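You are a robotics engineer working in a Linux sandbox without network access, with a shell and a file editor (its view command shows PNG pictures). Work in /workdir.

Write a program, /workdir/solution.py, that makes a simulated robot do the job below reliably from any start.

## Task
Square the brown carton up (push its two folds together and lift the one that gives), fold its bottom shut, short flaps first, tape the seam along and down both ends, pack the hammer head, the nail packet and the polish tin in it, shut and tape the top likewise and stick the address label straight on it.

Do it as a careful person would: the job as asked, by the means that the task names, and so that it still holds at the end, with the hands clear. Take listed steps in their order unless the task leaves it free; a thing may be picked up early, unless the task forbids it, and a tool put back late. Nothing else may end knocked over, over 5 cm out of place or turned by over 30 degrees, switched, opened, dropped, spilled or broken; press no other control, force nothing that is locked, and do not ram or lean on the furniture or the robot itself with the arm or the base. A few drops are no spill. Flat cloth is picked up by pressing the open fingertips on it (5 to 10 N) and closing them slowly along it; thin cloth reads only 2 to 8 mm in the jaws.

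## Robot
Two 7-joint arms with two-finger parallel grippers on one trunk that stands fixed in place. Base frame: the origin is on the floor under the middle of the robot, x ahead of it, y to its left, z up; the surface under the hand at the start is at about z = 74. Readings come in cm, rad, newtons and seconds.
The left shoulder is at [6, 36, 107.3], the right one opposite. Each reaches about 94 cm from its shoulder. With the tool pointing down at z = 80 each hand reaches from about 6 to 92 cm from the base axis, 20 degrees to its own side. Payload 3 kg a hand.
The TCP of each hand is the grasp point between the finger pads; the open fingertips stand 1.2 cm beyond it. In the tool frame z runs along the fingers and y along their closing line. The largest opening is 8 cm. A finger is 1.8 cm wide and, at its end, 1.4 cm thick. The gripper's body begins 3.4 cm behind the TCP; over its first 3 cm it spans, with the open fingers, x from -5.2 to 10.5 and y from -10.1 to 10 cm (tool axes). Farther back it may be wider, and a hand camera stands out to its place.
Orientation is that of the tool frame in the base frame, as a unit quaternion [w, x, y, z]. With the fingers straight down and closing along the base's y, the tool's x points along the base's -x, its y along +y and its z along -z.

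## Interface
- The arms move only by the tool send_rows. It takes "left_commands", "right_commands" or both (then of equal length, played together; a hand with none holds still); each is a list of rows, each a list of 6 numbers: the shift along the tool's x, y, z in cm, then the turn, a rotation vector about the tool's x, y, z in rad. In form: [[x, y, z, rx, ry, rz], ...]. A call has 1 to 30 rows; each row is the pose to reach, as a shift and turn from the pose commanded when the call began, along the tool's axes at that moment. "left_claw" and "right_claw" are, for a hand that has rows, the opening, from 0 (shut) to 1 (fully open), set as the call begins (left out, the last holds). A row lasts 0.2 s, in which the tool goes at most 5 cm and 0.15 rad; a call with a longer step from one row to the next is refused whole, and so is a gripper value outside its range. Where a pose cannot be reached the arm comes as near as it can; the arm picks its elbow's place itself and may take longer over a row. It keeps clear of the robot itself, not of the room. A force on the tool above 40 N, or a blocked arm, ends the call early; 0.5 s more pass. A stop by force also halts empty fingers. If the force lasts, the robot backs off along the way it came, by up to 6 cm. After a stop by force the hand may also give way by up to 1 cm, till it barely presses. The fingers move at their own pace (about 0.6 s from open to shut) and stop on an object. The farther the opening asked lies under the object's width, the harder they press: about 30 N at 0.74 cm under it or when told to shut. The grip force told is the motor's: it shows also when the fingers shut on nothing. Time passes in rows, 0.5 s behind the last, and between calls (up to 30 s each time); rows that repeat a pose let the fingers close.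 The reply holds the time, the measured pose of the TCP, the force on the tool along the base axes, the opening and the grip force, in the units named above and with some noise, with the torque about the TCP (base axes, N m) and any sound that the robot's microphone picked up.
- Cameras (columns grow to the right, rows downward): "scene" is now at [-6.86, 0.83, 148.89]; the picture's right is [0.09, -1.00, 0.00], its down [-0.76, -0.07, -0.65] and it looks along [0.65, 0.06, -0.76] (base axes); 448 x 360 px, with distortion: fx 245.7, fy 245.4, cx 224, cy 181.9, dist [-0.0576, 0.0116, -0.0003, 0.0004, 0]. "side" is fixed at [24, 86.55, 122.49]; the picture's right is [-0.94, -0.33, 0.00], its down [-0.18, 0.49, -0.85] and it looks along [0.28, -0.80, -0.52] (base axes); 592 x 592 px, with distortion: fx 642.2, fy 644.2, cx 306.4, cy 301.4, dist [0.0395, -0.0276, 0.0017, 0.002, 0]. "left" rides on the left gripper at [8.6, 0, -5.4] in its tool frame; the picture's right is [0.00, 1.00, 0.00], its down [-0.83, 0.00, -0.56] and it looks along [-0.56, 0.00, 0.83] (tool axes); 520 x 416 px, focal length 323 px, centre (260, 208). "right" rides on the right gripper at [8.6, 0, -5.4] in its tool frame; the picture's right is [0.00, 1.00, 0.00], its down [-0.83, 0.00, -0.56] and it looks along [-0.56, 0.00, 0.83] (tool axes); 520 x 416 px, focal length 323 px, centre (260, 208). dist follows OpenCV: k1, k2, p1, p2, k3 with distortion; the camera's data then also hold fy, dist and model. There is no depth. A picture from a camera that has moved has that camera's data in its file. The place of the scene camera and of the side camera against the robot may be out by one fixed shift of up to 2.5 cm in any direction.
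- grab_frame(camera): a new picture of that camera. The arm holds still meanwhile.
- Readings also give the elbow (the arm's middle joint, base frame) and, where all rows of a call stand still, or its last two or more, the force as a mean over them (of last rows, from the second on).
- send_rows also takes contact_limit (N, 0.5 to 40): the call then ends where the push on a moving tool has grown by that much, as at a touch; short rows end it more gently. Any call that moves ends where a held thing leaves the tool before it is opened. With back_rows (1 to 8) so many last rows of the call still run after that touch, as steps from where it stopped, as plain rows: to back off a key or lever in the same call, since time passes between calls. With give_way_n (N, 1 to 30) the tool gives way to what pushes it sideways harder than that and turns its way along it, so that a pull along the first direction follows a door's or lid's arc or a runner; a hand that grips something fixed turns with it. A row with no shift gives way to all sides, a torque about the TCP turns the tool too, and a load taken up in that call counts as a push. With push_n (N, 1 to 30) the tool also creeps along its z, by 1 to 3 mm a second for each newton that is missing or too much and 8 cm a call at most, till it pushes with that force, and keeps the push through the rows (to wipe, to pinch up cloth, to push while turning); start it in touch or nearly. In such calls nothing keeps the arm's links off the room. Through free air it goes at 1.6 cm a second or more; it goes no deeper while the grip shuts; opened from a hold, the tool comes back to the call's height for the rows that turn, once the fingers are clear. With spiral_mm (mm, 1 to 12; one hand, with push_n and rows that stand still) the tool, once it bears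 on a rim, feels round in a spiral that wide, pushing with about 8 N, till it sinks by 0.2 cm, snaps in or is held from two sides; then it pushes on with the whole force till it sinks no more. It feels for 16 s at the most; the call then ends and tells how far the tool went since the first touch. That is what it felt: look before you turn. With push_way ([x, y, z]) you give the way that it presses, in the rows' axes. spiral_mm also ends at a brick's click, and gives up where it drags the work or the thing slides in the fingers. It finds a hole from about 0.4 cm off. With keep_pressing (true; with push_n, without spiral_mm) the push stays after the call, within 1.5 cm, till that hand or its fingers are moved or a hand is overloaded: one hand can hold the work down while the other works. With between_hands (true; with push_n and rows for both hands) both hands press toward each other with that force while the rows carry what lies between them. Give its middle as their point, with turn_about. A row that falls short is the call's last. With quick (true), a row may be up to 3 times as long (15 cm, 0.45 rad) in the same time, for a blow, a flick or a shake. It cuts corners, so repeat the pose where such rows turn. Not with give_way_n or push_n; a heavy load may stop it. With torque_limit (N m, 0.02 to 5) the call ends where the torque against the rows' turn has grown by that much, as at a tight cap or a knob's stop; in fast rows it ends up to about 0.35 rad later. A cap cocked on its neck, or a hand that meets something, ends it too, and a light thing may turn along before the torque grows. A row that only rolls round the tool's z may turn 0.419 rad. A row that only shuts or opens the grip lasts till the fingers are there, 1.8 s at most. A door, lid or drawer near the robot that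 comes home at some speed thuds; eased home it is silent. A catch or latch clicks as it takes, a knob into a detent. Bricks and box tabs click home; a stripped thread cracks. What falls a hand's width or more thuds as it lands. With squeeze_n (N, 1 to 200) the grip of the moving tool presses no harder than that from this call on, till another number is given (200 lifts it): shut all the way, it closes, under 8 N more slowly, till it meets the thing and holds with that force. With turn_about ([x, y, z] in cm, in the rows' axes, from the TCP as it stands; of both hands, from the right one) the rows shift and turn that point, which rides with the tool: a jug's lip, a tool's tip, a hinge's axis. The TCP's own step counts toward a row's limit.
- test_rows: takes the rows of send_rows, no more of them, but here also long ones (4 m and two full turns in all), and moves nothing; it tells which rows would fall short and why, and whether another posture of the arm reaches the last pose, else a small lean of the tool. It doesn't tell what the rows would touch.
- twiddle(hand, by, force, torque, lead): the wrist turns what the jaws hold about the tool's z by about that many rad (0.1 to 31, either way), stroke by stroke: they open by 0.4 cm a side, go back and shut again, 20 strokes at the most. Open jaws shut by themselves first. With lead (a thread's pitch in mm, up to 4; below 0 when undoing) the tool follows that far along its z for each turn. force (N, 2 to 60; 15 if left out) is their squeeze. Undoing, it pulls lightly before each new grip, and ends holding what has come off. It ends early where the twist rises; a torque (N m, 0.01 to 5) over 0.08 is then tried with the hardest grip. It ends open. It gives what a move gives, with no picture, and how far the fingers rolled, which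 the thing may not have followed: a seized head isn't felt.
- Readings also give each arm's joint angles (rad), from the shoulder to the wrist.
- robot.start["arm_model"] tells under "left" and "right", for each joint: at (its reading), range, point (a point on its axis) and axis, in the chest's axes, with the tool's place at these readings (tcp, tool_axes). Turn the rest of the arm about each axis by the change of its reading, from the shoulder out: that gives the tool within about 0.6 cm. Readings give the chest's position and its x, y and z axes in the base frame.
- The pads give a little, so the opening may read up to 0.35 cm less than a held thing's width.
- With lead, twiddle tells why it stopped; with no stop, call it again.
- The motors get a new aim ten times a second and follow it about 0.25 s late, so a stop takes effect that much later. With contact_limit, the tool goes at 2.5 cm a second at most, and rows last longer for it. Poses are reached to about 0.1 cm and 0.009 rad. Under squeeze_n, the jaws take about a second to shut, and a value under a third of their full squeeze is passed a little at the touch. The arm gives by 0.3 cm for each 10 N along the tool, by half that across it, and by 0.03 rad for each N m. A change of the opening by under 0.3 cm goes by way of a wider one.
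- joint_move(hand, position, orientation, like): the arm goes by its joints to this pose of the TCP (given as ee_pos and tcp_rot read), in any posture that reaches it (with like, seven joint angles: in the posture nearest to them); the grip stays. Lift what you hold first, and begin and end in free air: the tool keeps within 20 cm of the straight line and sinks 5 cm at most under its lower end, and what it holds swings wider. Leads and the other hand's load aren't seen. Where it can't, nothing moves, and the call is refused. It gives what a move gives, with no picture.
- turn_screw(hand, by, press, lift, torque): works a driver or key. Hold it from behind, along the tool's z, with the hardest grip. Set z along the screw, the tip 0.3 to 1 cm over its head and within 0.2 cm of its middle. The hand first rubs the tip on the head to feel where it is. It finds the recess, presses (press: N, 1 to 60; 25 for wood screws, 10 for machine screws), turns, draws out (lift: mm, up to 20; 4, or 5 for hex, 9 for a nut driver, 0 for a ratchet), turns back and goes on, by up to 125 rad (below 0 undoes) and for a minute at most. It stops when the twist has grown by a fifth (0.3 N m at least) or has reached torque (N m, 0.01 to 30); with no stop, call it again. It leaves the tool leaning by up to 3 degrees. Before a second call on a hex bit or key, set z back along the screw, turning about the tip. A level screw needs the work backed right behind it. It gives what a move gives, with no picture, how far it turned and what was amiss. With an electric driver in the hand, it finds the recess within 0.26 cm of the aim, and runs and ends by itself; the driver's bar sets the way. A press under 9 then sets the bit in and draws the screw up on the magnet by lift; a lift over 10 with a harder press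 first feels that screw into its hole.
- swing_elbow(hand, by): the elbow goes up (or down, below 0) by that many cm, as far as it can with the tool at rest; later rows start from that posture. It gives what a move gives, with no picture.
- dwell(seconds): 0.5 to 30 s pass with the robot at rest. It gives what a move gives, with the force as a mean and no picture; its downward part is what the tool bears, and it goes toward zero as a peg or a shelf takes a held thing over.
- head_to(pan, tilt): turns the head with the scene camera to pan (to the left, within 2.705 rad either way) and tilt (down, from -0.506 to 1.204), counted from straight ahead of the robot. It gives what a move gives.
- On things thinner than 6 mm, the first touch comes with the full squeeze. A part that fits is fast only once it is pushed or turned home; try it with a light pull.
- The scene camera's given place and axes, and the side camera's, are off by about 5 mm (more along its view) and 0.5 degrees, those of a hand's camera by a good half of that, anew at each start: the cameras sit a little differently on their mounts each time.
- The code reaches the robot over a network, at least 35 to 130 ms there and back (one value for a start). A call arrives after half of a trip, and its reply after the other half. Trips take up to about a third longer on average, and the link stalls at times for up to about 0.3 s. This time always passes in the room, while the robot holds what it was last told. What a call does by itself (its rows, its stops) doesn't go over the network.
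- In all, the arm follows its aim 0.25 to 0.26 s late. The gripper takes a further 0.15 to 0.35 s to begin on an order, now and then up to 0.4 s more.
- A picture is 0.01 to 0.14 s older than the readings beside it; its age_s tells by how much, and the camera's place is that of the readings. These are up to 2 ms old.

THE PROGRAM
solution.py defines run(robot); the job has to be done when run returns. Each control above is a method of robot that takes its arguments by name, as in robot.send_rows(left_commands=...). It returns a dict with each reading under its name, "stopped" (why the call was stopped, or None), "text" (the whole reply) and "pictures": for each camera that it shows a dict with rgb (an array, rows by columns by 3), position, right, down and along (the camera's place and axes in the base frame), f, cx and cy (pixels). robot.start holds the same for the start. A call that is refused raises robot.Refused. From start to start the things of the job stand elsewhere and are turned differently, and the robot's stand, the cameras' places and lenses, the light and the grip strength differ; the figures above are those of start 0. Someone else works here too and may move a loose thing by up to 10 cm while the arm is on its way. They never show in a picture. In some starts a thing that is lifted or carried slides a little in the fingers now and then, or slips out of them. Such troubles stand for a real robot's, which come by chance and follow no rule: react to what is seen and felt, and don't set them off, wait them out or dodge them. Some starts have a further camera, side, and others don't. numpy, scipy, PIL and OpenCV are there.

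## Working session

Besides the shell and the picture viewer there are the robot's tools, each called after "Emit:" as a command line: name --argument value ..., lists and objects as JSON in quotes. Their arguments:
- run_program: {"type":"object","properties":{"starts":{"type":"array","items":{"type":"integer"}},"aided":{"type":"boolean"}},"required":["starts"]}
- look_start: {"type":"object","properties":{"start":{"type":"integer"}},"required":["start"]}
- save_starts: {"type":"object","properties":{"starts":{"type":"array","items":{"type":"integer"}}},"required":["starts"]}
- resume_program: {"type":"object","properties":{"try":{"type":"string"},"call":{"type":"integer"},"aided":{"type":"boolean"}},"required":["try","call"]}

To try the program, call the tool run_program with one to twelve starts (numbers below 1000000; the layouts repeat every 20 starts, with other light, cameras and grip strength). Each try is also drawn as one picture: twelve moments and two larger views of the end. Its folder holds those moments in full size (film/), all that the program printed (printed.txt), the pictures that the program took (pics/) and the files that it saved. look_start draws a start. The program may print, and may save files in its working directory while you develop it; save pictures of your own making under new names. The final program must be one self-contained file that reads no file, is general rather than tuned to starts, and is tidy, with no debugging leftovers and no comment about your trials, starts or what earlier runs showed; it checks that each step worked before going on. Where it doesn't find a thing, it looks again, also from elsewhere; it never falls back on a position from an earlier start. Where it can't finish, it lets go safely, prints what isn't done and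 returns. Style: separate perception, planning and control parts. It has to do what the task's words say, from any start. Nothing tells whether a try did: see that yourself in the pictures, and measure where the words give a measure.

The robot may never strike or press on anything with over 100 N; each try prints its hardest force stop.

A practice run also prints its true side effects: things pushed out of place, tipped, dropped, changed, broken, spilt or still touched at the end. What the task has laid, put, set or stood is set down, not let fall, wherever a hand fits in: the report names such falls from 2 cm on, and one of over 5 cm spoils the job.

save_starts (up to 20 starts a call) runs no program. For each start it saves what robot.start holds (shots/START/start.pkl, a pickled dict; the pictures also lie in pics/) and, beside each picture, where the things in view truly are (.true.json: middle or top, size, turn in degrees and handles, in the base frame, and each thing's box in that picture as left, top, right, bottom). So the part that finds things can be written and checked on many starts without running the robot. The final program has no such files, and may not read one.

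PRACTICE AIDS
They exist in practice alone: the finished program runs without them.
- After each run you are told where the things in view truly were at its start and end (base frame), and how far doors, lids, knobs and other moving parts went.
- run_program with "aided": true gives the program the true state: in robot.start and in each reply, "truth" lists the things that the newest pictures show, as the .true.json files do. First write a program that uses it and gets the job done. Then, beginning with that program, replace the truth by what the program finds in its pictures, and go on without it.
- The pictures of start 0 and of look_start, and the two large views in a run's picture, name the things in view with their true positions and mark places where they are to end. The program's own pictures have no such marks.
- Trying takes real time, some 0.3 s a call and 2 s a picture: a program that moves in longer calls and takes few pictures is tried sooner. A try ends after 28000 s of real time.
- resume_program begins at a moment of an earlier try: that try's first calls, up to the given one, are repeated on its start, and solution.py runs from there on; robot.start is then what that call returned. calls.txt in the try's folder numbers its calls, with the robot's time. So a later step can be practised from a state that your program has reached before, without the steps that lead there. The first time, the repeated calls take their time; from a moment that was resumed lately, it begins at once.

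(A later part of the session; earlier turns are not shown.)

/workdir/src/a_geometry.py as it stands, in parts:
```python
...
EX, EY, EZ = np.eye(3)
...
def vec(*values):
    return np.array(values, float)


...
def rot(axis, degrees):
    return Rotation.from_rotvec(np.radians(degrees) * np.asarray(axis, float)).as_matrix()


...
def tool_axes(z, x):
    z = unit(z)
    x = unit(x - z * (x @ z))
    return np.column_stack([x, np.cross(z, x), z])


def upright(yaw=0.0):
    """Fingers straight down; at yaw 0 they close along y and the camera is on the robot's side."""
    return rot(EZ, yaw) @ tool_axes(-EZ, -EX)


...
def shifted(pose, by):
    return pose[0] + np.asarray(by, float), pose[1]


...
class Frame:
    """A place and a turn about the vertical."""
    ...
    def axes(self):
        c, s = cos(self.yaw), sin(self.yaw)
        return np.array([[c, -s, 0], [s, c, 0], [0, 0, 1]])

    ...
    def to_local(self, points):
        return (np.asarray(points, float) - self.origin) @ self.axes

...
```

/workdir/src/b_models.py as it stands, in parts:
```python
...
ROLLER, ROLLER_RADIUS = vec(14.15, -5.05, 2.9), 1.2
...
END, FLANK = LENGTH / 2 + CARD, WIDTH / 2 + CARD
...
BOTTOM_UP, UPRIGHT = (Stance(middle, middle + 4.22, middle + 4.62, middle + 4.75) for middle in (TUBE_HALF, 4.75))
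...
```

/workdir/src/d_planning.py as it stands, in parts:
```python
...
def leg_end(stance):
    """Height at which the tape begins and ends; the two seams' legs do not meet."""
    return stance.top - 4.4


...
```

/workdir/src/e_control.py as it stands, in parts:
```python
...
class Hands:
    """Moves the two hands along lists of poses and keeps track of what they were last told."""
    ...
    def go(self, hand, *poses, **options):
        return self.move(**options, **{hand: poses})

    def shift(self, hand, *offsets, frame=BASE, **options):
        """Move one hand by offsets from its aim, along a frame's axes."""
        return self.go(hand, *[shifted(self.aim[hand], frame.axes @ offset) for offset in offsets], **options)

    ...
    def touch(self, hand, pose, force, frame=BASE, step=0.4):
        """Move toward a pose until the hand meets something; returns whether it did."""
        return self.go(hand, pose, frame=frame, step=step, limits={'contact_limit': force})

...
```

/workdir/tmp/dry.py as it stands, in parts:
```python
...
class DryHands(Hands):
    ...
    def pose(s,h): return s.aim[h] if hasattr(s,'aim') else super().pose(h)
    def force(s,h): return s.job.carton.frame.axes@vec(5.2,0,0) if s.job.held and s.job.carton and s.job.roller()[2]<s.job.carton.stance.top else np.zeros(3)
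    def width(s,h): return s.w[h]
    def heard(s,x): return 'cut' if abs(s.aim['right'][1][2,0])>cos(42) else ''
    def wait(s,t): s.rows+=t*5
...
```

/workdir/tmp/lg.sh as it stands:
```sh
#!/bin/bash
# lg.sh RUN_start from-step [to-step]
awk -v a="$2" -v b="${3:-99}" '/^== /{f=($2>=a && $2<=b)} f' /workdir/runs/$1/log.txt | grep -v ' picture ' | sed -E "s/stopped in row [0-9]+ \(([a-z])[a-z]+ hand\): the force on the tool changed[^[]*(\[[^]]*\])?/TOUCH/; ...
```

Emit:
resume_program --try "060_start81" --call 90 --aided true

```text
start 81: the program ran to its end; ended at 514 s after 80 calls; force stops 0; side effects: order carton back bottom is still touched; order carton front bottom is still touched; picture: runs/061_start81/film.png
truly, at the start (base frame, cm): brown carton middle [53.3, 20.2, 74.2], turned -109.0 degrees; hammer head middle [37.8, 51.4, 75.5], turned 45.0 degrees; brown carton inside top [49.6, 21.5, 81.3], turned -109.0 degrees; nail packet middle [39.7, 41.4, 75.4], turned 92.0 degrees; polish tin middle [43.8, -34.0, 75.6], turned -21.0 degrees; address label middle [56.3, 43.0, 81.5], turned -90.0 degrees; brown carton back wall middle [48.8, 7.0, 75.1], turned to 178.0 degrees (shut 90.0, open 0.0); brown carton back top flap middle [56.5, 4.4, 75.1], turned to 0.0 degrees (shut 90.0, open 0.0); brown carton back bottom flap middle [41.1, 9.7, 75.1], turned to 0.0 degrees (shut 90.0, open 0.0); brown carton right bottom flap middle [40.5, 6.7, 74.4], turned to -0.0 degrees (shut 90.0, open 0.0); brown carton front top flap middle [61.0, 17.6, 74.2], turned to 0.0 degrees (shut 90.0, open 0.0); brown carton front bottom flap middle [45.6, 22.9, 74.2], turned to 0.0 degrees (shut 90.0, open 0.0); brown carton left wall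 middle [54.3, 23.1, 74.8], turned to 2.0 degrees (shut 90.0, open 0.0); red tape gun middle [52.4, -16.6, 76.9], turned 10.0 degrees; brown carton left top flap middle [61.6, 20.6, 74.8], turned to 0.0 degrees (shut 90.0, open 0.0); brown carton left bottom flap middle [47.0, 25.6, 74.8], turned to 0.0 degrees (shut 90.0, open 0.0)
truly, at the end (base frame, cm): brown carton middle [49.4, 6.2, 85.6], turned 5.0 degrees; hammer head middle [37.8, 51.4, 75.5], turned 45.0 degrees; brown carton inside top [48.8, 13.3, 89.6], turned 5.0 degrees; nail packet middle [39.7, 41.4, 75.4], turned 92.0 degrees; polish tin middle [43.8, -34.0, 75.6], turned -21.0 degrees; address label middle [56.3, 43.0, 81.5], turned -90.0 degrees; brown carton left bottom flap middle [42.4, 12.6, 89.5], turned to 95.5 degrees (shut 90.0, open 0.0); brown carton left wall middle [38.9, 12.4, 85.6], turned to 87.6 degrees (shut 90.0, open 0.0); brown carton back bottom flap middle [49.0, 17.0, 90.2], turned to 90.4 degrees (shut 90.0, open 0.0); brown carton front bottom flap middle [49.1, 9.7, 90.2], turned to 90.5 degrees (shut 90.0, open 0.0); red tape gun middle [54.6, -16.0, 76.9], turned 10.0 degrees; brown carton back wall middle [48.6, 20.5, 85.6], turned to 92.4 degrees (shut 90.0, open 0.0); brown carton right bottom flap middle [55.6, 14.1, 89.6], turned to 93.7 degrees (shut 90.0, open 0.0); brown carton left top flap middle [38.9, 12.4, 77.9], turned to 0.0 degrees (shut 90.0, open 0.0); brown carton back top flap middle [48.7, 20.5, 77.5], turned to 0.6 degrees (shut 90.0, open 0.0); brown carton front top flap middle [49.4, 6.2, 77.5], turned to 0.2 degrees (shut 90.0, open 0.0)
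truly, parts that move: brown carton back wall turns from 90 (shut) to 0 (open) degrees: 178 at the start, 45 to 178 on the way, 92.4 at the end; brown carton back top flap turns from 90 (shut) to 0 (open) degrees: 0 at the start, -0.1 to 1.6 on the way, 0.6 at the end; brown carton back bottom flap turns from 90 (shut) to 0 (open) degrees: 0 at the start, 0 to 90.5 on the way, 90.4 at the end; brown carton right bottom flap turns from 90 (shut) to 0 (open) degrees: -0 at the start, -0 to 154.8 on the way, 93.7 at the end; brown carton front top flap turns from 90 (shut) to 0 (open) degrees: 0 at the start, -0.7 to 0.5 on the way, 0.2 at the end; brown carton front bottom flap turns from 90 (shut) to 0 (open) degrees: 0 at the start, 0 to 90.5 on the way, 90.5 at the end; brown carton left wall turns from 90 (shut) to 0 (open) degrees: 2 at the start, 2 to 135 on the way, 87.6 at the end; brown carton left top flap turns from 90 (shut) to 0 (open) degrees: 0 at the start, 0 to 0 on the way, 0 at the end
A met False
 w 2.2 20.1 [0.7 0.  0.1]
 tilt 3 free [ 0.06 -0.61 -4.  ] [-0.09  0.08 -0.02] 0.5:2.4/0.38/2.20 1.0:3.2/0.51/2.24 1.5:3.3/0.53/2.28 2.2:3.1/0.59/2.33 3.0:4.3/0.60/2.43 19.7
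 tilt -10 free [-0.01 -0.2  -4.4 ] [-0.08  0.11 -0.02] 0.5:2.7/0.42/2.22 1.0:4.3/0.52/2.24 1.5:4.1/0.53/2.28 2.2:4.7/0.53/2.35 3.0:5.0/0.54/2.41 19.2
 tilt -16 free [ 0.29 -0.12 -3.8 ] [-0.07  0.17 -0.02] 0.5:2.0/0.24/2.21 1.0:4.0/0.46/2.20 1.5:4.5/0.52/2.28 2.2:5.1/0.58/2.37 3.0:5.0/0.59/2.49 19.6
 gun [53.6, -16.4, 76.9] 10.0
C met False
 w 2.19 20.1 [-0.7  0.9  1.5]
 tilt -10 free [-0.16  0.71 -4.5 ] [-0.04  0.11  0.  ] 0.5:2.8/0.37/2.19 1.0:3.8/0.52/2.22 1.5:4.1/0.57/2.28 2.2:5.6/0.62/2.34 3.0:6.6/0.66/2.49 19.8
 gun [53.9, -16.4, 76.9] 10.0
D met False
 w 2.19 20.2 [-0.4  0.2 -0.3]
 tilt -10 free [-0.72 -0.36 -4.2 ] [-0.14  0.12  0.  ] 0.5:1.2/0.11/2.19 1.0:3.5/0.43/2.19 1.5:4.1/0.47/2.27 2.2:3.6/0.46/2.31 3.0:3.8/0.53/2.41 19.5
 gun [54.3, -16.2, 76.9] 10.0
E met False
 w 2.2 20.2 [ 0.1  0.1 -0.4]
 tilt -10 free [-0.01 -0.1  -3.6 ] [-0.02  0.14  0.  ] 0.5:3.0/0.36/2.20 1.0:3.8/0.52/2.24 1.5:4.4/0.47/2.25 2.2:4.3/0.53/2.31 3.0:5.8/0.59/2.41 20.0
 gun [54.6, -16.0, 76.9] 10.0
```

```bash
cd /workdir; cat > solution.py <<'EOF'
def run(robot):
    r=robot.send_rows(left_commands=[[0]*6]*8,right_commands=[[0]*6]*8,left_claw=0,right_claw=0)
    print(r['left_grasp_force'],r['right_grasp_force'])
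EOF
```

```text
(no output)
```

Emit:
run_program --starts '[80,28,95]' --aided true

```text
start 80: the program ran to its end; ended at 3 s after 1 calls; force stops 0; side effects: none; picture: runs/062_start80/film.png
truly, at the start (base frame, cm): brown carton middle [51.0, 19.0, 74.2], turned -90.0 degrees; hammer head middle [41.1, 45.2, 75.5], turned -103.0 degrees; brown carton inside top [47.0, 19.0, 81.3], turned -90.0 degrees; nail packet middle [50.7, 35.5, 75.4], turned -49.0 degrees; polish tin middle [45.3, -30.5, 75.6], turned -61.0 degrees; address label middle [61.3, 43.0, 81.5], turned -90.0 degrees; brown carton back bottom flap middle [42.9, 5.0, 75.1], turned to 0.0 degrees (shut 90.0, open 0.0); brown carton right bottom flap middle [43.3, 2.0, 74.4], turned to -0.0 degrees (shut 90.0, open 0.0); brown carton back wall middle [51.0, 5.0, 75.1], turned to 178.0 degrees (shut 90.0, open 0.0); brown carton left bottom flap middle [43.3, 22.0, 74.8], turned to 0.0 degrees (shut 90.0, open 0.0); brown carton front bottom flap middle [42.9, 19.0, 74.2], turned to 0.0 degrees (shut 90.0, open 0.0); red tape gun middle [57.4, -16.6, 76.9], turned 10.0 degrees; brown carton left wall middle [51.0, 22.0, 74.8], turned to 2.0 degrees (shut 90.0, open 0.0); brown carton back top flap middle [59.1, 5.0, 75.1], turned to 0.0 degrees (shut 90.0, open 0.0); label feeder middle [65.1, 43.0, 77.7], turned -90.0 degrees; brown carton left top flap middle [58.7, 22.0, 74.8], turned to 0.0 degrees (shut 90.0, open 0.0)
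truly, at the end (base frame, cm): brown carton middle [51.0, 19.0, 74.2], turned -90.0 degrees; hammer head middle [41.1, 45.2, 75.5], turned -103.0 degrees; brown carton inside top [47.0, 19.0, 81.3], turned -90.0 degrees; nail packet middle [50.7, 35.5, 75.4], turned -49.0 degrees; polish tin middle [45.3, -30.5, 75.6], turned -61.0 degrees; address label middle [61.3, 43.0, 81.5], turned -90.0 degrees; brown carton back bottom flap middle [42.9, 5.0, 75.1], turned to 0.0 degrees (shut 90.0, open 0.0); brown carton right bottom flap middle [43.3, 2.0, 74.4], turned to -0.0 degrees (shut 90.0, open 0.0); brown carton back wall middle [51.0, 5.0, 75.1], turned to 178.0 degrees (shut 90.0, open 0.0); brown carton left bottom flap middle [43.3, 22.0, 74.8], turned to 0.0 degrees (shut 90.0, open 0.0); brown carton front bottom flap middle [42.9, 19.0, 74.2], turned to 0.0 degrees (shut 90.0, open 0.0); red tape gun middle [57.4, -16.6, 76.9], turned 10.0 degrees; brown carton left wall middle [51.0, 22.0, 74.8], turned to 2.0 degrees (shut 90.0, open 0.0); brown carton back top flap middle [59.1, 5.0, 75.1], turned to 0.0 degrees (shut 90.0, open 0.0); label feeder middle [65.1, 43.0, 77.7], turned -90.0 degrees; brown carton left top flap middle [58.7, 22.0, 74.8], turned to 0.0 degrees (shut 90.0, open 0.0)
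truly, parts that move: brown carton back bottom flap turns from 90 (shut) to 0 (open) degrees: 0 at the start, 0 to 0 on the way, 0 at the end; brown carton right bottom flap turns from 90 (shut) to 0 (open) degrees: -0 at the start, -0 to -0 on the way, -0 at the end; brown carton back wall turns from 90 (shut) to 0 (open) degrees: 178 at the start, 178 to 178 on the way, 178 at the end; brown carton left bottom flap turns from 90 (shut) to 0 (open) degrees: 0 at the start, 0 to 0 on the way, 0 at the end; brown carton front bottom flap turns from 90 (shut) to 0 (open) degrees: 0 at the start, 0 to 0 on the way, 0 at the end; brown carton left wall turns from 90 (shut) to 0 (open) degrees: 2 at the start, 2 to 2 on the way, 2 at the end; brown carton back top flap turns from 90 (shut) to 0 (open) degrees: 0 at the start, 0 to 0 on the way, 0 at the end; brown carton left top flap turns from 90 (shut) to 0 (open) degrees: 0 at the start, 0 to 0 on the way, 0 at the end
16.1 13.2

start 28: the program ran to its end; ended at 3 s after 1 calls; force stops 0; side effects: none; picture: runs/062_start28/film.png
truly, at the start (base frame, cm): hammer head middle [52.2, 46.8, 75.5], turned -155.0 degrees; brown carton inside top [65.3, 13.6, 81.3], turned -178.0 degrees; nail packet middle [47.7, 34.6, 75.4], turned 12.0 degrees; polish tin middle [62.5, -35.2, 75.6], turned -135.0 degrees; address label middle [64.7, 42.7, 81.5], turned -59.0 degrees; label feeder middle [68.0, 44.6, 77.7], turned -59.0 degrees; brown carton right top flap middle [48.8, 1.2, 74.4], turned to -0.0 degrees (shut 90.0, open 0.0); brown carton back top flap middle [51.8, 0.9, 75.1], turned to 0.0 degrees (shut 90.0, open 0.0); brown carton right wall middle [48.5, 8.9, 74.4], turned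 to 2.0 degrees (shut 90.0, open 0.0); brown carton back bottom flap middle [51.2, 17.2, 75.1], turned to 0.0 degrees (shut 90.0, open 0.0); brown carton back wall middle [51.5, 9.0, 75.1], turned to 178.0 degrees (shut 90.0, open 0.0); brown carton right bottom flap middle [48.2, 16.7, 74.4], turned to -0.0 degrees (shut 90.0, open 0.0); brown carton front bottom flap middle [65.1, 17.7, 74.2], turned to 0.0 degrees (shut 90.0, open 0.0); red tape gun middle [62.4, -16.6, 76.9], turned 10.0 degrees; brown carton left bottom flap middle [68.2, 17.5, 74.8], turned to 0.0 degrees (shut 90.0, open 0.0); brown carton front top flap middle [65.8, 1.5, 74.2], turned to 0.0 degrees (shut 90.0, open 0.0)
truly, at the end (base frame, cm): hammer head middle [52.2, 46.8, 75.5], turned -155.0 degrees; brown carton inside top [65.3, 13.6, 81.3], turned -178.0 degrees; nail packet middle [47.7, 34.6, 75.4], turned 12.0 degrees; polish tin middle [62.5, -35.2, 75.6], turned -135.0 degrees; address label middle [64.7, 42.7, 81.5], turned -59.0 degrees; label feeder middle [68.0, 44.6, 77.7], turned -59.0 degrees; brown carton right top flap middle [48.8, 1.2, 74.4], turned to -0.0 degrees (shut 90.0, open 0.0); brown carton back top flap middle [51.8, 0.9, 75.1], turned to 0.0 degrees (shut 90.0, open 0.0); brown carton right wall middle [48.5, 8.9, 74.4], turned to 2.0 degrees (shut 90.0, open 0.0); brown carton back bottom flap middle [51.2, 17.2, 75.1], turned to 0.0 degrees (shut 90.0, open 0.0); brown carton back wall middle [51.5, 9.0, 75.1], turned to 178.0 degrees (shut 90.0, open 0.0); brown carton right bottom flap middle [48.2, 16.7, 74.4], turned to -0.0 degrees (shut 90.0, open 0.0); brown carton front bottom flap middle [65.1, 17.7, 74.2], turned to 0.0 degrees (shut 90.0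, open 0.0); red tape gun middle [62.4, -16.6, 76.9], turned 10.0 degrees; brown carton left bottom flap middle [68.2, 17.5, 74.8], turned to 0.0 degrees (shut 90.0, open 0.0); brown carton front top flap middle [65.8, 1.5, 74.2], turned to 0.0 degrees (shut 90.0, open 0.0)
truly, parts that move: brown carton right top flap turns from 90 (shut) to 0 (open) degrees: -0 at the start, -0 to -0 on the way, -0 at the end; brown carton back top flap turns from 90 (shut) to 0 (open) degrees: 0 at the start, 0 to 0 on the way, 0 at the end; brown carton right wall turns from 90 (shut) to 0 (open) degrees: 2 at the start, 2 to 2 on the way, 2 at the end; brown carton back bottom flap turns from 90 (shut) to 0 (open) degrees: 0 at the start, 0 to 0 on the way, 0 at the end; brown carton back wall turns from 90 (shut) to 0 (open) degrees: 178 at the start, 178 to 178 on the way, 178 at the end; brown carton right bottom flap turns from 90 (shut) to 0 (open) degrees: -0 at the start, -0 to -0 on the way, -0 at the end; brown carton front bottom flap turns from 90 (shut) to 0 (open) degrees: 0 at the start, 0 to 0 on the way, 0 at the end; brown carton left bottom flap turns from 90 (shut) to 0 (open) degrees: 0 at the start, 0 to 0 on the way, 0 at the end
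15.0 17.2

start 95: the program ran to its end; ended at 3 s after 1 calls; force stops 0; side effects: none; picture: runs/062_start95/film.png
truly, at the start (base frame, cm): brown carton middle [52.2, 3.4, 74.2], turned -144.0 degrees; hammer head middle [34.8, 25.1, 75.5], turned -94.0 degrees; brown carton inside top [49.9, 6.6, 81.3], turned -144.0 degrees; nail packet middle [37.5, 38.0, 75.4], turned -172.0 degrees; polish tin middle [49.3, -43.0, 75.6], turned -146.0 degrees; address label middle [47.7, 37.0, 81.5], turned -107.0 degrees; label feeder middle [51.3, 35.9, 77.7], turned -107.0 degrees; brown carton front top flap middle [56.9, -3.2, 74.2], turned to 0.0 degrees (shut 90.0, open 0.0); brown carton back top flap middle [45.6, -11.4, 75.1], turned to 0.0 degrees (shut 90.0, open 0.0); brown carton left top flap middle [59.2, -1.1, 74.8], turned to 0.0 degrees (shut 90.0, open 0.0); brown carton back wall middle [40.8, -4.8, 75.1], turned to 178.0 degrees (shut 90.0, open 0.0); brown carton left wall middle [54.6, 5.2, 74.8], turned to 2.0 degrees (shut 90.0, open 0.0); brown carton left bottom flap middle [50.1, 11.4, 74.8], turned to 0.0 degrees (shut 90.0, open 0.0); brown carton front bottom flap middle [47.4, 10.0, 74.2], turned to 0.0 degrees (shut 90.0, open 0.0); brown carton back bottom flap middle [36.1, 1.8, 75.1], turned to 0.0 degrees (shut 90.0, open 0.0); red tape gun middle [47.4, -26.6, 76.9], turned 10.0 degrees
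truly, at the end (base frame, cm): brown carton middle [52.2, 3.4, 74.2], turned -144.0 degrees; hammer head middle [34.8, 25.1, 75.5], turned -94.0 degrees; brown carton inside top [49.9, 6.6, 81.3], turned -144.0 degrees; nail packet middle [37.5, 38.0, 75.4], turned -172.0 degrees; polish tin middle [49.3, -43.0, 75.6], turned -146.0 degrees; address label middle [47.7, 37.0, 81.5], turned -107.0 degrees; label feeder middle [51.3, 35.9, 77.7], turned -107.0 degrees; brown carton front top flap middle [56.9, -3.2, 74.2], turned to 0.0 degrees (shut 90.0, open 0.0); brown carton back top flap middle [45.6, -11.4, 75.1], turned to 0.0 degrees (shut 90.0, open 0.0); brown carton left top flap middle [59.2, -1.1, 74.8], turned to 0.0 degrees (shut 90.0, open 0.0); brown carton back wall middle [40.8, -4.8, 75.1], turned to 178.0 degrees (shut 90.0, open 0.0); brown carton left wall middle [54.6, 5.2, 74.8], turned to 2.0 degrees (shut 90.0, open 0.0); brown carton left bottom flap middle [50.1, 11.4, 74.8], turned to 0.0 degrees (shut 90.0, open 0.0); brown carton front bottom flap middle [47.4, 10.0, 74.2], turned to 0.0 degrees (shut 90.0, open 0.0); brown carton back bottom flap middle [36.1, 1.8, 75.1], turned to 0.0 degrees (shut 90.0, open 0.0); red tape gun middle [47.4, -26.6, 76.9], turned 10.0 degrees
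truly, parts that move: brown carton front top flap turns from 90 (shut) to 0 (open) degrees: 0 at the start, 0 to 0 on the way, 0 at the end; brown carton back top flap turns from 90 (shut) to 0 (open) degrees: 0 at the start, 0 to 0 on the way, 0 at the end; brown carton left top flap turns from 90 (shut) to 0 (open) degrees: 0 at the start, 0 to 0 on the way, 0 at the end; brown carton back wall turns from 90 (shut) to 0 (open) degrees: 178 at the start, 178 to 178 on the way, 178 at the end; brown carton left wall turns from 90 (shut) to 0 (open) degrees: 2 at the start, 2 to 2 on the way, 2 at the end; brown carton left bottom flap turns from 90 (shut) to 0 (open) degrees: 0 at the start, 0 to 0 on the way, 0 at the end; brown carton front bottom flap turns from 90 (shut) to 0 (open) degrees: 0 at the start, 0 to 0 on the way, 0 at the end; brown carton back bottom flap turns from 90 (shut) to 0 (open) degrees: 0 at the start, 0 to 0 on the way, 0 at the end
29.4 29.8
```

```bash
cd /workdir; W=150 tmp/lg.sh 060_start80 6 6 | sed -E 's/L\[[^]]*\] F\[[^]]*\] T[0-9.]+ w[0-9.]+ R/R/' | sed -n 16,62p
```

```text
96 s6 R[ 7.9 -16. 32.8] F[-0.2 -0.5 -0.3] T0.04 w8.00 
 carton (53.1,12.1,5.1) [90 90 90] true (52.9,12.3,4.0) bbf=90 btf=1 bw=93 fbf=90 ftf=-0 lbf=96 ltf=0 lw=87 rbf=95 rtf=-0 rw=87
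98 s6 R[-1.9 -31.1 19.8] F[-0.1 0.5 -0.1] T0.03 w8.00 
 found tape gun (57.5,-16.7,10.3) [([57.4, -16.6], 10.0, 0)]
100 s6 R[-1.7 -31.1 7.4] F[-0.5 -1. -1.5] T0.01 w4.59 
101 s6 c R[-1.9 -31. 2.8] F[-0.6 0.6 -0.4] T0.04 w4.59 
102 s6 R[-1.9 -31. 2.8] F[1.2 -0.5 0. ] T0.25 w2.22 
103 s6 R[-1.8 -31.1 29.3] F[-0.2 0.1 -3.6] T0.27 w2.22 
104 s6 R[17. -0. 29.5] F[-0.6 0.3 -4.4] T0.13 w2.22 
105 s6 c R[15.5 -0. 29.7] F[1.9 0.4 -3.7] T0.30 w2.22 TOUCH
106 s6 R[14.7 0. 29.7] F[3.8 -0. -3.2] T0.62 w2.26 
107 s6 R[14.6 -0. 29.6] F[4.8 0.1 -3.6] T0.62 w2.23 
108 s6 R[14.6 -0. 30.9] F[3.6 -0.5 -4.1] T0.51 w2.28 
109 s6 R[14.4 -0.1 31. ] F[3.8 -0.4 -4.2] T0.65 w2.27 
110 s6 R[14.1 -0.1 30.9] F[3.1 0.4 -4. ] T0.69 w2.29 
111 s6 R[13.8 -0.2 30.9] F[4. 0.2 -3.9] T0.68 w2.33 
112 s6 R[13.8 -0.1 32.2] F[3.9 0.7 -3.9] T0.56 w2.34 
113 s6 R[11.3 0. 33.9] F[3.5 0.2 -3.4] T0.60 w2.37 
114 s6 R[11.7 -0. 36.3] F[0.4 -0.7 -4.4] T0.13 w2.21 
115 s6 R[11.2 0.1 35.9] F[-0.3 -0.1 -3.2] T0.11 w2.21 
116 s6 p R[11.2 0. 35.9] F[-0.2 -1.1 2.8] T0.15 w2.21 
117 s6 p R[9.3 0.1 35.9] F[1. 0.1 2.5] T0.15 w2.21 
 near: hands 1.4 fixed 19.4
118 s6 p R[6.8 0.1 35.9] F[0.2 -0.1 3.1] T0.15 w2.21 
 near: hands 1.2 fixed 10.3
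119 s6 R[7. -0. 35.8] F[3.3 -0.4 0.8] T0.43 w2.21 
120 s6 p R[7. -0. 35.8] F[2.6 0.2 0.1] T0.39 w2.21 
121 s6 p R[-5.2 -0.1 33.1] F[5.4 -0.9 2. ] T1.22 w3.10 
 TROUBLE the roller does not run on the seam ['run_gun', 'tape_seam', 'roll_on_top', 'check']
122 s6 R[-6.4 0. 41.8] F[0.9 -0.5 -4.2] T0.25 w2.19 
123 s6 R[-2.8 -23. 26.4] F[-0.3 -0.4 0.2] T0.04 w0.00 stopped in row 12 (right hand): the held thing left 
 TROUBLE a move was stopped (stopped in row 12 (right hand): the held thing left the tool; the commanded pose is now the measured one) ['free_hand', '
124 s6 R[ 7.3 -15.7 32.8] F[0.6 0.6 -0.5] T0.05 w7.94 
 carton (52.9,15.2,-12.0) [90 90 90] true (52.6,15.8,-10.1) bbf=91 btf=1 bw=88 fbf=-6 ftf=2 lbf=102 ltf=0 lw=92 rbf=95 rtf=-0 rw=92
126 s6 R[ 8.2 -33.3 19.9] F[0.9 0.4 0.3] T0.03 w7.94 
 found tape gun (49.9,-26.0,-5.4) [([57.4, -16.6], 10.0, 0)]
128 s6 R[ 5.7 -40.8 21.9] F[0.6 0.5 -0.5] T0.05 w7.94 
 found tape gun (47.0,-26.3,-5.7) [([49.2, -26.3], -5.0, 0)]
130 s6 R[ 2.7 -41.8 21.9] F[-0.4 -0.1 -0.2] T0.05 w7.94 
 found tape gun (50.8,-26.6,-5.8) [([49.2, -26.3], -5.0, 0)]
132 s6 R[ 6.6 -41.2 22.1] F[0.9 -0.8 -0.2] T0.04 w7.94 
 found tape gun (47.0,-26.4,-6.4) [([49.2, -26.3], -5.0, 0)]
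134 s6 R[ 3.1 -41.9 22.1] F[-0.4 -0.6 -0.5] T0.05 w7.94 
 found tape gun (49.2,-26.5,-6.2) [([49.2, -26.3], -5.0, 0)]
 TROUBLE the tape gun does not stay in one place ['run_gun', 'take_gun', 'pick_up', 'approach', 'plan', 'clear_away', 'drag', 'approach']
 TROUBLE three tries to run the tape gun over the seam failed ['shut_and_tape', 'persist', 'persist']
136 s6 R[ 3. -41.9 26.1] F[0.1 -0.6 0.2] T0.03 w7.94 
```

```bash
cd /workdir; cat > tmp/x3.py <<'EOF'
import sys,glob
src=''.join(open(f).read() for f in sorted(glob.glob('/workdir/src/[a-e]_*.py')))
src+='''
np.set_printoptions(precision=2,suppress=True,linewidth=200)
def run(robot):
    H=Hands(robot); K=Frame(vec(52.9,12.3,74),4.0); G=Frame(vec(57.4,-16.6,74),10); low=leg_end(BOTTOM_UP)
    def st(): return '%%.1f/%%.2f/%%.2f%%s'%%((K.axes.T@H.force('right'))[0],-(K.axes.T@vec(*H.reading['right_ft_torque']))[1],H.width('right'),' RIP' if H.heard('rip') else '')
    for name,incl,grip,tilt,rolling in %s:
        gp=(vec(*grip),rot(EY,-incl)@upright()); pose=G.pose(gp)
        def rp(x,z,tilt,y=0,twist=0):
            A=rot(EY,tilt)@tool_axes(EY,EZ)@upright().T
            return vec(x,y,z)+A@(gp[0]-ROLLER),rot(EY,twist)@A@gp[1]
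        try:
            H.go('right',shifted(pose,4.5*EZ),opening=4.6)
            print(name,'met',H.touch('right',pose,6,step=0.6)); H.grip('right',0); print(' w',H.width('right'),H.reading['right_grasp_force'],H.force('right'))
            H.go('right',shifted(pose,26*EZ))
            x=END+ROLLER_RADIUS
            H.go('right',rp(x+1.2,BOTTOM_UP.top+4,tilt,-12),rp(x+1.2,BOTTOM_UP.top+2,tilt),frame=K,step=4,swing=.12)
            H.go('right',rp(x+1.2,low,tilt),frame=K,step=2,hold=8); o=[st()]
            if not rolling:
              for tw in (0,3,6,10,14,18,22,26):
                H.go('right',rp(x-0.2,low,tilt,0,tw),frame=K,step=0.4,swing=0.05,hold=6); o.append('%%d:%%s'%%(tw,st()))
              H.wait(5); o.append('later '+st())
            else:
              for dz,tw in rolling:
                H.go('right',rp(x-0.2,low+dz,tilt,0,tw),frame=K,step=0.4,swing=0.05,hold=4); o.append('%%.1f,%%d:%%s'%%(dz,tw,st()))
            print(' ',' '.join(o),H.reading['right_grasp_force'])
            z=low+(rolling[-1][0] if rolling else 0)
            H.go('right',rp(x-0.2,z,tilt),rp(x+1.2,z,tilt),frame=K,step=1,swing=.05); print('  free',st())
            H.go('right',rp(x+1.2,BOTTOM_UP.top+4,tilt),rp(x+1.2,BOTTOM_UP.top+4,tilt,-12),frame=K,step=3,swing=.12)
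            H.go('right',shifted(pose,20*EZ),shifted(pose,2.5*EZ),hold=3); H.touch('right',shifted(pose,-1.5*EZ),3); H.grip('right',3.4,4); H.shift('right',6*EZ)
            r=robot.grab_frame(camera='right'); T=r['truth']; T=T['things'] if isinstance(T,dict) else T
            for t in T:
                if t['name']=='red tape gun': G2=Frame(vec(*t['centre'][:2],74),t['yaw']); print(' gun',G.to_local(G2.origin),t['yaw']); G=G2
        except Trouble as t: print(t); return
'''%sys.argv[1]
open('/workdir/solution.py','w').write(src)
EOF
python tmp/x3.py "[('A',0,(-4.3,-1.7,2.9),0,None),('C',12,(-4.2,-1.7,3.0),0,None),('R',0,(-4.3,-1.7,2.9),0,[(0,0),(0,6),(0.7,8),(1.4,11),(2.1,14),(2.8,17),(3.5,20)])]"
```

```text
(no output)
```

Emit:
resume_program --try "060_start80" --call 98 --aided true

```text
start 80: the program ran to its end; ended at 489 s after 64 calls; force stops 0; side effects: order carton back bottom is still touched; order carton front bottom is still touched; picture: runs/063_start80/film.png
truly, at the start (base frame, cm): brown carton middle [51.0, 19.0, 74.2], turned -90.0 degrees; hammer head middle [41.1, 45.2, 75.5], turned -103.0 degrees; brown carton inside top [47.0, 19.0, 81.3], turned -90.0 degrees; nail packet middle [50.7, 35.5, 75.4], turned -49.0 degrees; polish tin middle [45.3, -30.5, 75.6], turned -61.0 degrees; address label middle [61.3, 43.0, 81.5], turned -90.0 degrees; brown carton back bottom flap middle [42.9, 5.0, 75.1], turned to 0.0 degrees (shut 90.0, open 0.0); brown carton right bottom flap middle [43.3, 2.0, 74.4], turned to -0.0 degrees (shut 90.0, open 0.0); brown carton back wall middle [51.0, 5.0, 75.1], turned to 178.0 degrees (shut 90.0, open 0.0); brown carton left bottom flap middle [43.3, 22.0, 74.8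], turned to 0.0 degrees (shut 90.0, open 0.0); brown carton front bottom flap middle [42.9, 19.0, 74.2], turned to 0.0 degrees (shut 90.0, open 0.0); red tape gun middle [57.4, -16.6, 76.9], turned 10.0 degrees; brown carton left wall middle [51.0, 22.0, 74.8], turned to 2.0 degrees (shut 90.0, open 0.0); brown carton back top flap middle [59.1, 5.0, 75.1], turned to 0.0 degrees (shut 90.0, open 0.0); label feeder middle [65.1, 43.0, 77.7], turned -90.0 degrees; brown carton left top flap middle [58.7, 22.0, 74.8], turned to 0.0 degrees (shut 90.0, open 0.0)
truly, at the end (base frame, cm): brown carton middle [53.3, 5.3, 85.6], turned 7.0 degrees; hammer head middle [41.0, 45.2, 75.5], turned -99.0 degrees; brown carton inside top [52.5, 12.4, 89.6], turned 7.0 degrees; nail packet middle [46.2, 56.8, 75.4], turned -5.0 degrees; polish tin middle [45.3, -30.5, 75.6], turned -61.0 degrees; address label middle [61.3, 43.0, 81.5], turned -90.0 degrees; brown carton left bottom flap middle [46.2, 11.6, 89.4], turned to 96.0 degrees (shut 90.0, open 0.0); brown carton left wall middle [42.7, 11.3, 85.6], turned to 87.2 degrees (shut 90.0, open 0.0); brown carton back bottom flap middle [52.7, 16.1, 90.2], turned to 90.5 degrees (shut 90.0, open 0.0); brown carton front bottom flap middle [52.9, 8.8, 90.2], turned to 90.5 degrees (shut 90.0, open 0.0); red tape gun middle [60.7, -15.8, 76.9], turned 10.0 degrees; brown carton back wall middle [52.3, 19.6, 85.6], turned to 92.8 degrees (shut 90.0, open 0.0); brown carton right bottom flap middle [59.4, 13.4, 89.5], turned to 95.0 degrees (shut 90.0, open 0.0); brown carton left top flap middle [42.7, 11.3, 77.9], turned to 0.0 degrees (shut 90.0, open 0.0); brown carton back top flap middle [52.3, 19.6, 77.5], turned to 1.1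 degrees (shut 90.0, open 0.0); brown carton front top flap middle [53.3, 5.3, 77.5], turned to -0.1 degrees (shut 90.0, open 0.0)
truly, parts that move: brown carton back bottom flap turns from 90 (shut) to 0 (open) degrees: 0 at the start, -0.1 to 90.5 on the way, 90.5 at the end; brown carton right bottom flap turns from 90 (shut) to 0 (open) degrees: -0 at the start, -0 to 156.8 on the way, 95 at the end; brown carton back wall turns from 90 (shut) to 0 (open) degrees: 178 at the start, 45 to 178 on the way, 92.8 at the end; brown carton left bottom flap turns from 90 (shut) to 0 (open) degrees: 0 at the start, 0 to 158.3 on the way, 96 at the end; brown carton front bottom flap turns from 90 (shut) to 0 (open) degrees: 0 at the start, 0 to 90.5 on the way, 90.5 at the end; brown carton left wall turns from 90 (shut) to 0 (open) degrees: 2 at the start, 2 to 135 on the way, 87.2 at the end; brown carton back top flap turns from 90 (shut) to 0 (open) degrees: 0 at the start, -0.2 to 1.6 on the way, 1.1 at the end; brown carton left top flap turns from 90 (shut) to 0 (open) degrees: 0 at the start, 0 to 0 on the way, 0 at the end
A met False
 w 2.19 20.6 [ 0.8 -0.7  1.4]
  0.6/-0.14/2.19 0:2.9/0.28/2.19 3:3.4/0.60/2.28 6:4.7/0.64/2.34 10:3.8/0.72/2.49 14:4.6/0.72/2.64 18:5.4/0.87/2.76 22:5.7/0.93/2.96 26:6.3/1.16/3.16 later 6.2/1.09/3.17 20.7
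  free -0.8/-0.06/2.20
 gun [1.33 0.07 0.  ] 10.0
C met False
 w 2.18 21.2 [-0.2  0.5  0.3]
  0.6/-0.07/2.18 0:1.0/0.24/2.18 3:4.8/0.66/2.26 6:5.3/0.67/2.32 RIP 10:4.6/0.72/2.50 14:4.5/0.85/2.64 18:6.2/0.98/2.80 22:6.8/1.00/2.97 26:7.2/1.11/3.18 later 6.2/1.06/3.18 21.1
  free -0.4/-0.08/2.19
 gun [1.23 0.09 0.  ] 10.0
R met False
 w 2.21 21.5 [-0.1 -0.5  0.4]
  0.7/-0.09/2.21 0.0,0:1.6/0.13/2.21 0.0,6:3.3/0.62/2.33 0.7,8:3.8/0.65/2.39 1.4,11:5.1/0.71/2.49 2.1,14:4.1/0.76/2.57 2.8,17:5.2/0.82/2.73 3.5,20:5.2/0.87/2.86 21.0
  free 0.2/-0.12/2.18
 gun [0.82 0.06 0.  ] 10.0
```

```bash
cd /workdir; W=150 tmp/lg.sh 060_start95 6 6 | sed -E 's/L\[[^]]*\] F\[[^]]*\] T[0-9.]+ w[0-9.]+ R/R/' | grep -v near: | sed -n '/found tape gun/,$p' | head -50; python - <<'EOF'
import cv2,glob,numpy as np
F=sorted(glob.glob('/workdir/runs/063_start80/film/*')); print(F)
EOF
```

```text
 found tape gun (47.6,-26.6,10.3) [([47.4, -26.6], 10.0, 0)]
150 s6 R[-2.8 -34.7 7.4] F[-0.9 -0.6 0.1] T0.05 w4.56 
151 s6 c R[-2.8 -34.6 2.9] F[0.2 -0.1 -0.4] T0.04 w4.56 
152 s6 R[-2.8 -34.6 3. ] F[-0.8 -0.1 -0.9] T0.12 w2.22 
153 s6 R[-2.7 -34.6 29.3] F[0.3 0.6 -3.1] T0.24 w2.22 
154 s6 R[17.2 0. 29.7] F[-0.7 -0.6 -4.4] T0.08 w2.22 
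155 s6 c R[15.4 -0.1 29.7] F[1.5 -1.2 -4.5] T0.12 w2.22 TOUCH
156 s6 R[15. -0.1 29.7] F[5.8 -1. -4.2] T0.97 w2.20 
157 s6 R[14.9 -0.1 30.9] F[5.4 -0.6 -4.5] T0.96 w2.23 ['rip']
158 s6 R[14.9 -0. 32.2] F[4.3 -0.1 -5. ] T0.93 w2.23 ['rip']
159 s6 R[12.4 -0.1 33.9] F[5.4 0.5 -5.1] T0.86 w2.23 
160 s6 R[11.8 0. 36.3] F[0.5 0.9 -3.5] T0.14 w2.19 ['rip']
161 s6 R[11.3 -0. 35.9] F[0.5 0.6 -2.9] T0.13 w2.19 
162 s6 p R[11.3 0. 35.5] F[1.1 -0.6 4.9] T0.13 w2.19 
163 s6 p R[9.4 -0. 35.5] F[1.3 -0.4 2.4] T0.11 w2.19 ['rip']
164 s6 p R[6.8 -0.1 35.5] F[1.2 0.5 3.1] T0.10 w2.19 ['rip']
165 s6 R[6.8 -0.1 35.5] F[-0.1 0.4 3.9] T0.21 w2.19 
166 s6 p R[6.8 -0.1 35.5] F[0.2 -0.9 3.1] T0.19 w2.19 
167 s6 p R[-5.9 -0. 35.4] F[0.1 0.4 3.6] T0.18 w2.19 ['rip, rip, rip, rip, rip']
168 s6 p R[-19.9 -0.1 31.9] F[1.1 0. 1.6] T0.50 w2.19 ['rip, rip, rip, rip']
169 s6 p R[-20.5 -0.1 31.7] F[-0.7 -0.8 5.1] T0.67 w2.19 
170 s6 R[-28.1 -0.1 24.8] F[0.1 0.7 -4.6] T0.30 w2.19 LIM[0.1 -0.4 1.1 3. 2.8 1.4 -0.7] 
171 s6 R[-28.1 -0.1 24.8] F[-0.4 -0.6 -3.6] T0.27 w2.19 LIM[0.1 -0.4 1.1 3. 2.8 1.4 -0.7] 
172 s6 c R[-26.9 -0.1 24.8] F[-0.1 -0.3 -3.6] T0.28 w2.19 LIM[0.1 -0.4 1.1 3. 2.7 1.4 -0.8] TOUCH
173 s6 R[-26.8 0. 24.5] F[-3.9 0.5 -4.2] T0.62 w2.19 LIM[0.1 -0.3 1.1 3. 2.7 1.4 -0.8] 
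174 s6 R[-26.7 -0. 24.5] F[-4.4 1.4 -3.6] T0.67 w2.19 LIM[0.1 -0.3 1.1 3. 2.7 1.4 -0.8] 
175 s6 R[-26.7 0. 25.2] F[-4.1 0.4 -4.7] T0.73 w2.19 LIM[0.1 -0.4 1. 3. 2.7 1.4 -0.7] 
176 s6 R[-26.7 0. 25.2] F[-4.2 -0.9 -4.8] T0.74 w2.19 LIM[0.1 -0.4 1. 3. 2.7 1.4 -0.7] 
177 s6 R[-26.6 0.1 25.3] F[-5.2 -0.8 -4.4] T0.82 w2.19 LIM[0.1 -0.4 1. 3. 2.7 1.4 -0.7] 
178 s6 R[-26.6 -0. 23.7] F[-5.3 -0.2 -5.3] T0.75 w2.19 ['rip']
179 s6 R[-26.6 -0. 22. ] F[-5.2 0.4 -3.4] T0.75 w2.19 ['rip']
180 s6 R[-23.9 0. 25.9] F[-3.2 0.2 -5.3] T0.70 w2.19 ['rip']
181 s6 R[-21.5 -0. 27.8] F[-2.4 0.6 -4.3] T0.62 w2.19 
182 s6 R[-20.4 0. 28.5] F[-4.4 0.5 -4.6] T0.82 w2.19 ['snap']
183 s6 R[1.2 -4. 38. ] F[-0.2 -0.4 -4.1] T0.12 w2.20 
184 s6 R[-2.9 -34.6 5.1] F[0.8 0.4 -3.5] T0.30 w2.20 
185 s6 c R[-2.9 -34.7 3.2] F[0.6 -0.6 -3.4] T0.29 w2.20 TOUCH
186 s6 R[-2.9 -34.6 3.2] F[-0.1 0.1 0.3] T0.02 w3.22 
187 s6 R[-2.9 -34.7 17.2] F[-1.1 1. 1.1] T0.02 w3.22 
188 s6 R[-2.8 -34.7 20.2] F[-0.2 0.3 -0.6] T0.06 w8.00 
 found tape gun (47.5,-26.5,10.4) [([47.3, -26.5], 10.0, 0)]
190 s6 L[0.1 8.2 20.9] F[0.4 0.2 0.2] T0.06 w6.42 
191 s6 R[ 8.7 -15.5 32.7] F[-0.4 0.2 0.5] T0.02 w8.00 
192 s6 join R[ 8.6 -15.4 32.8] F[-0.1 0.8 -0.9] T0.02 w8.00 
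 carton (47.2,6.0,0.3) [90 90 90] true (47.0,6.1,-0.8) bbf=90 btf=1 bw=93 fbf=90 ftf=0 lbf=95 ltf=0 lw=87 rbf=96 rtf=-0 rw=87
195 s6 R[-16.3 -9.6 30.2] F[0.3 -0.8 0.2] T0.02 w8.00 
 NOTE tape left 1.0 1.0
 NOTE tape right 1.0 1.0
['/workdir/runs/063_start80/film/00_0s.png', '/workdir/runs/063_start80/film/01_44s.png', '/workdir/runs/063_start80/film/02_66s.png', '/workdir/runs/063_start80/film/03_87s.png', '/workdir/runs/063_start80/film/04_107s.png', '/workdir/runs/063_start80/film/05_155s.png', '/workdir/runs/063_start80/film/06_185s.png', '/workdir/runs/063_start80/film/07_255s.png', '/workdir/runs/063_start80/film/08_308s.png', '/workdir/runs/063_start80/film/09_366s.png', '/workdir/runs/063_start80/film/10_432s.png', '/workdir/runs/063_start80/film/11_489s.png']
```

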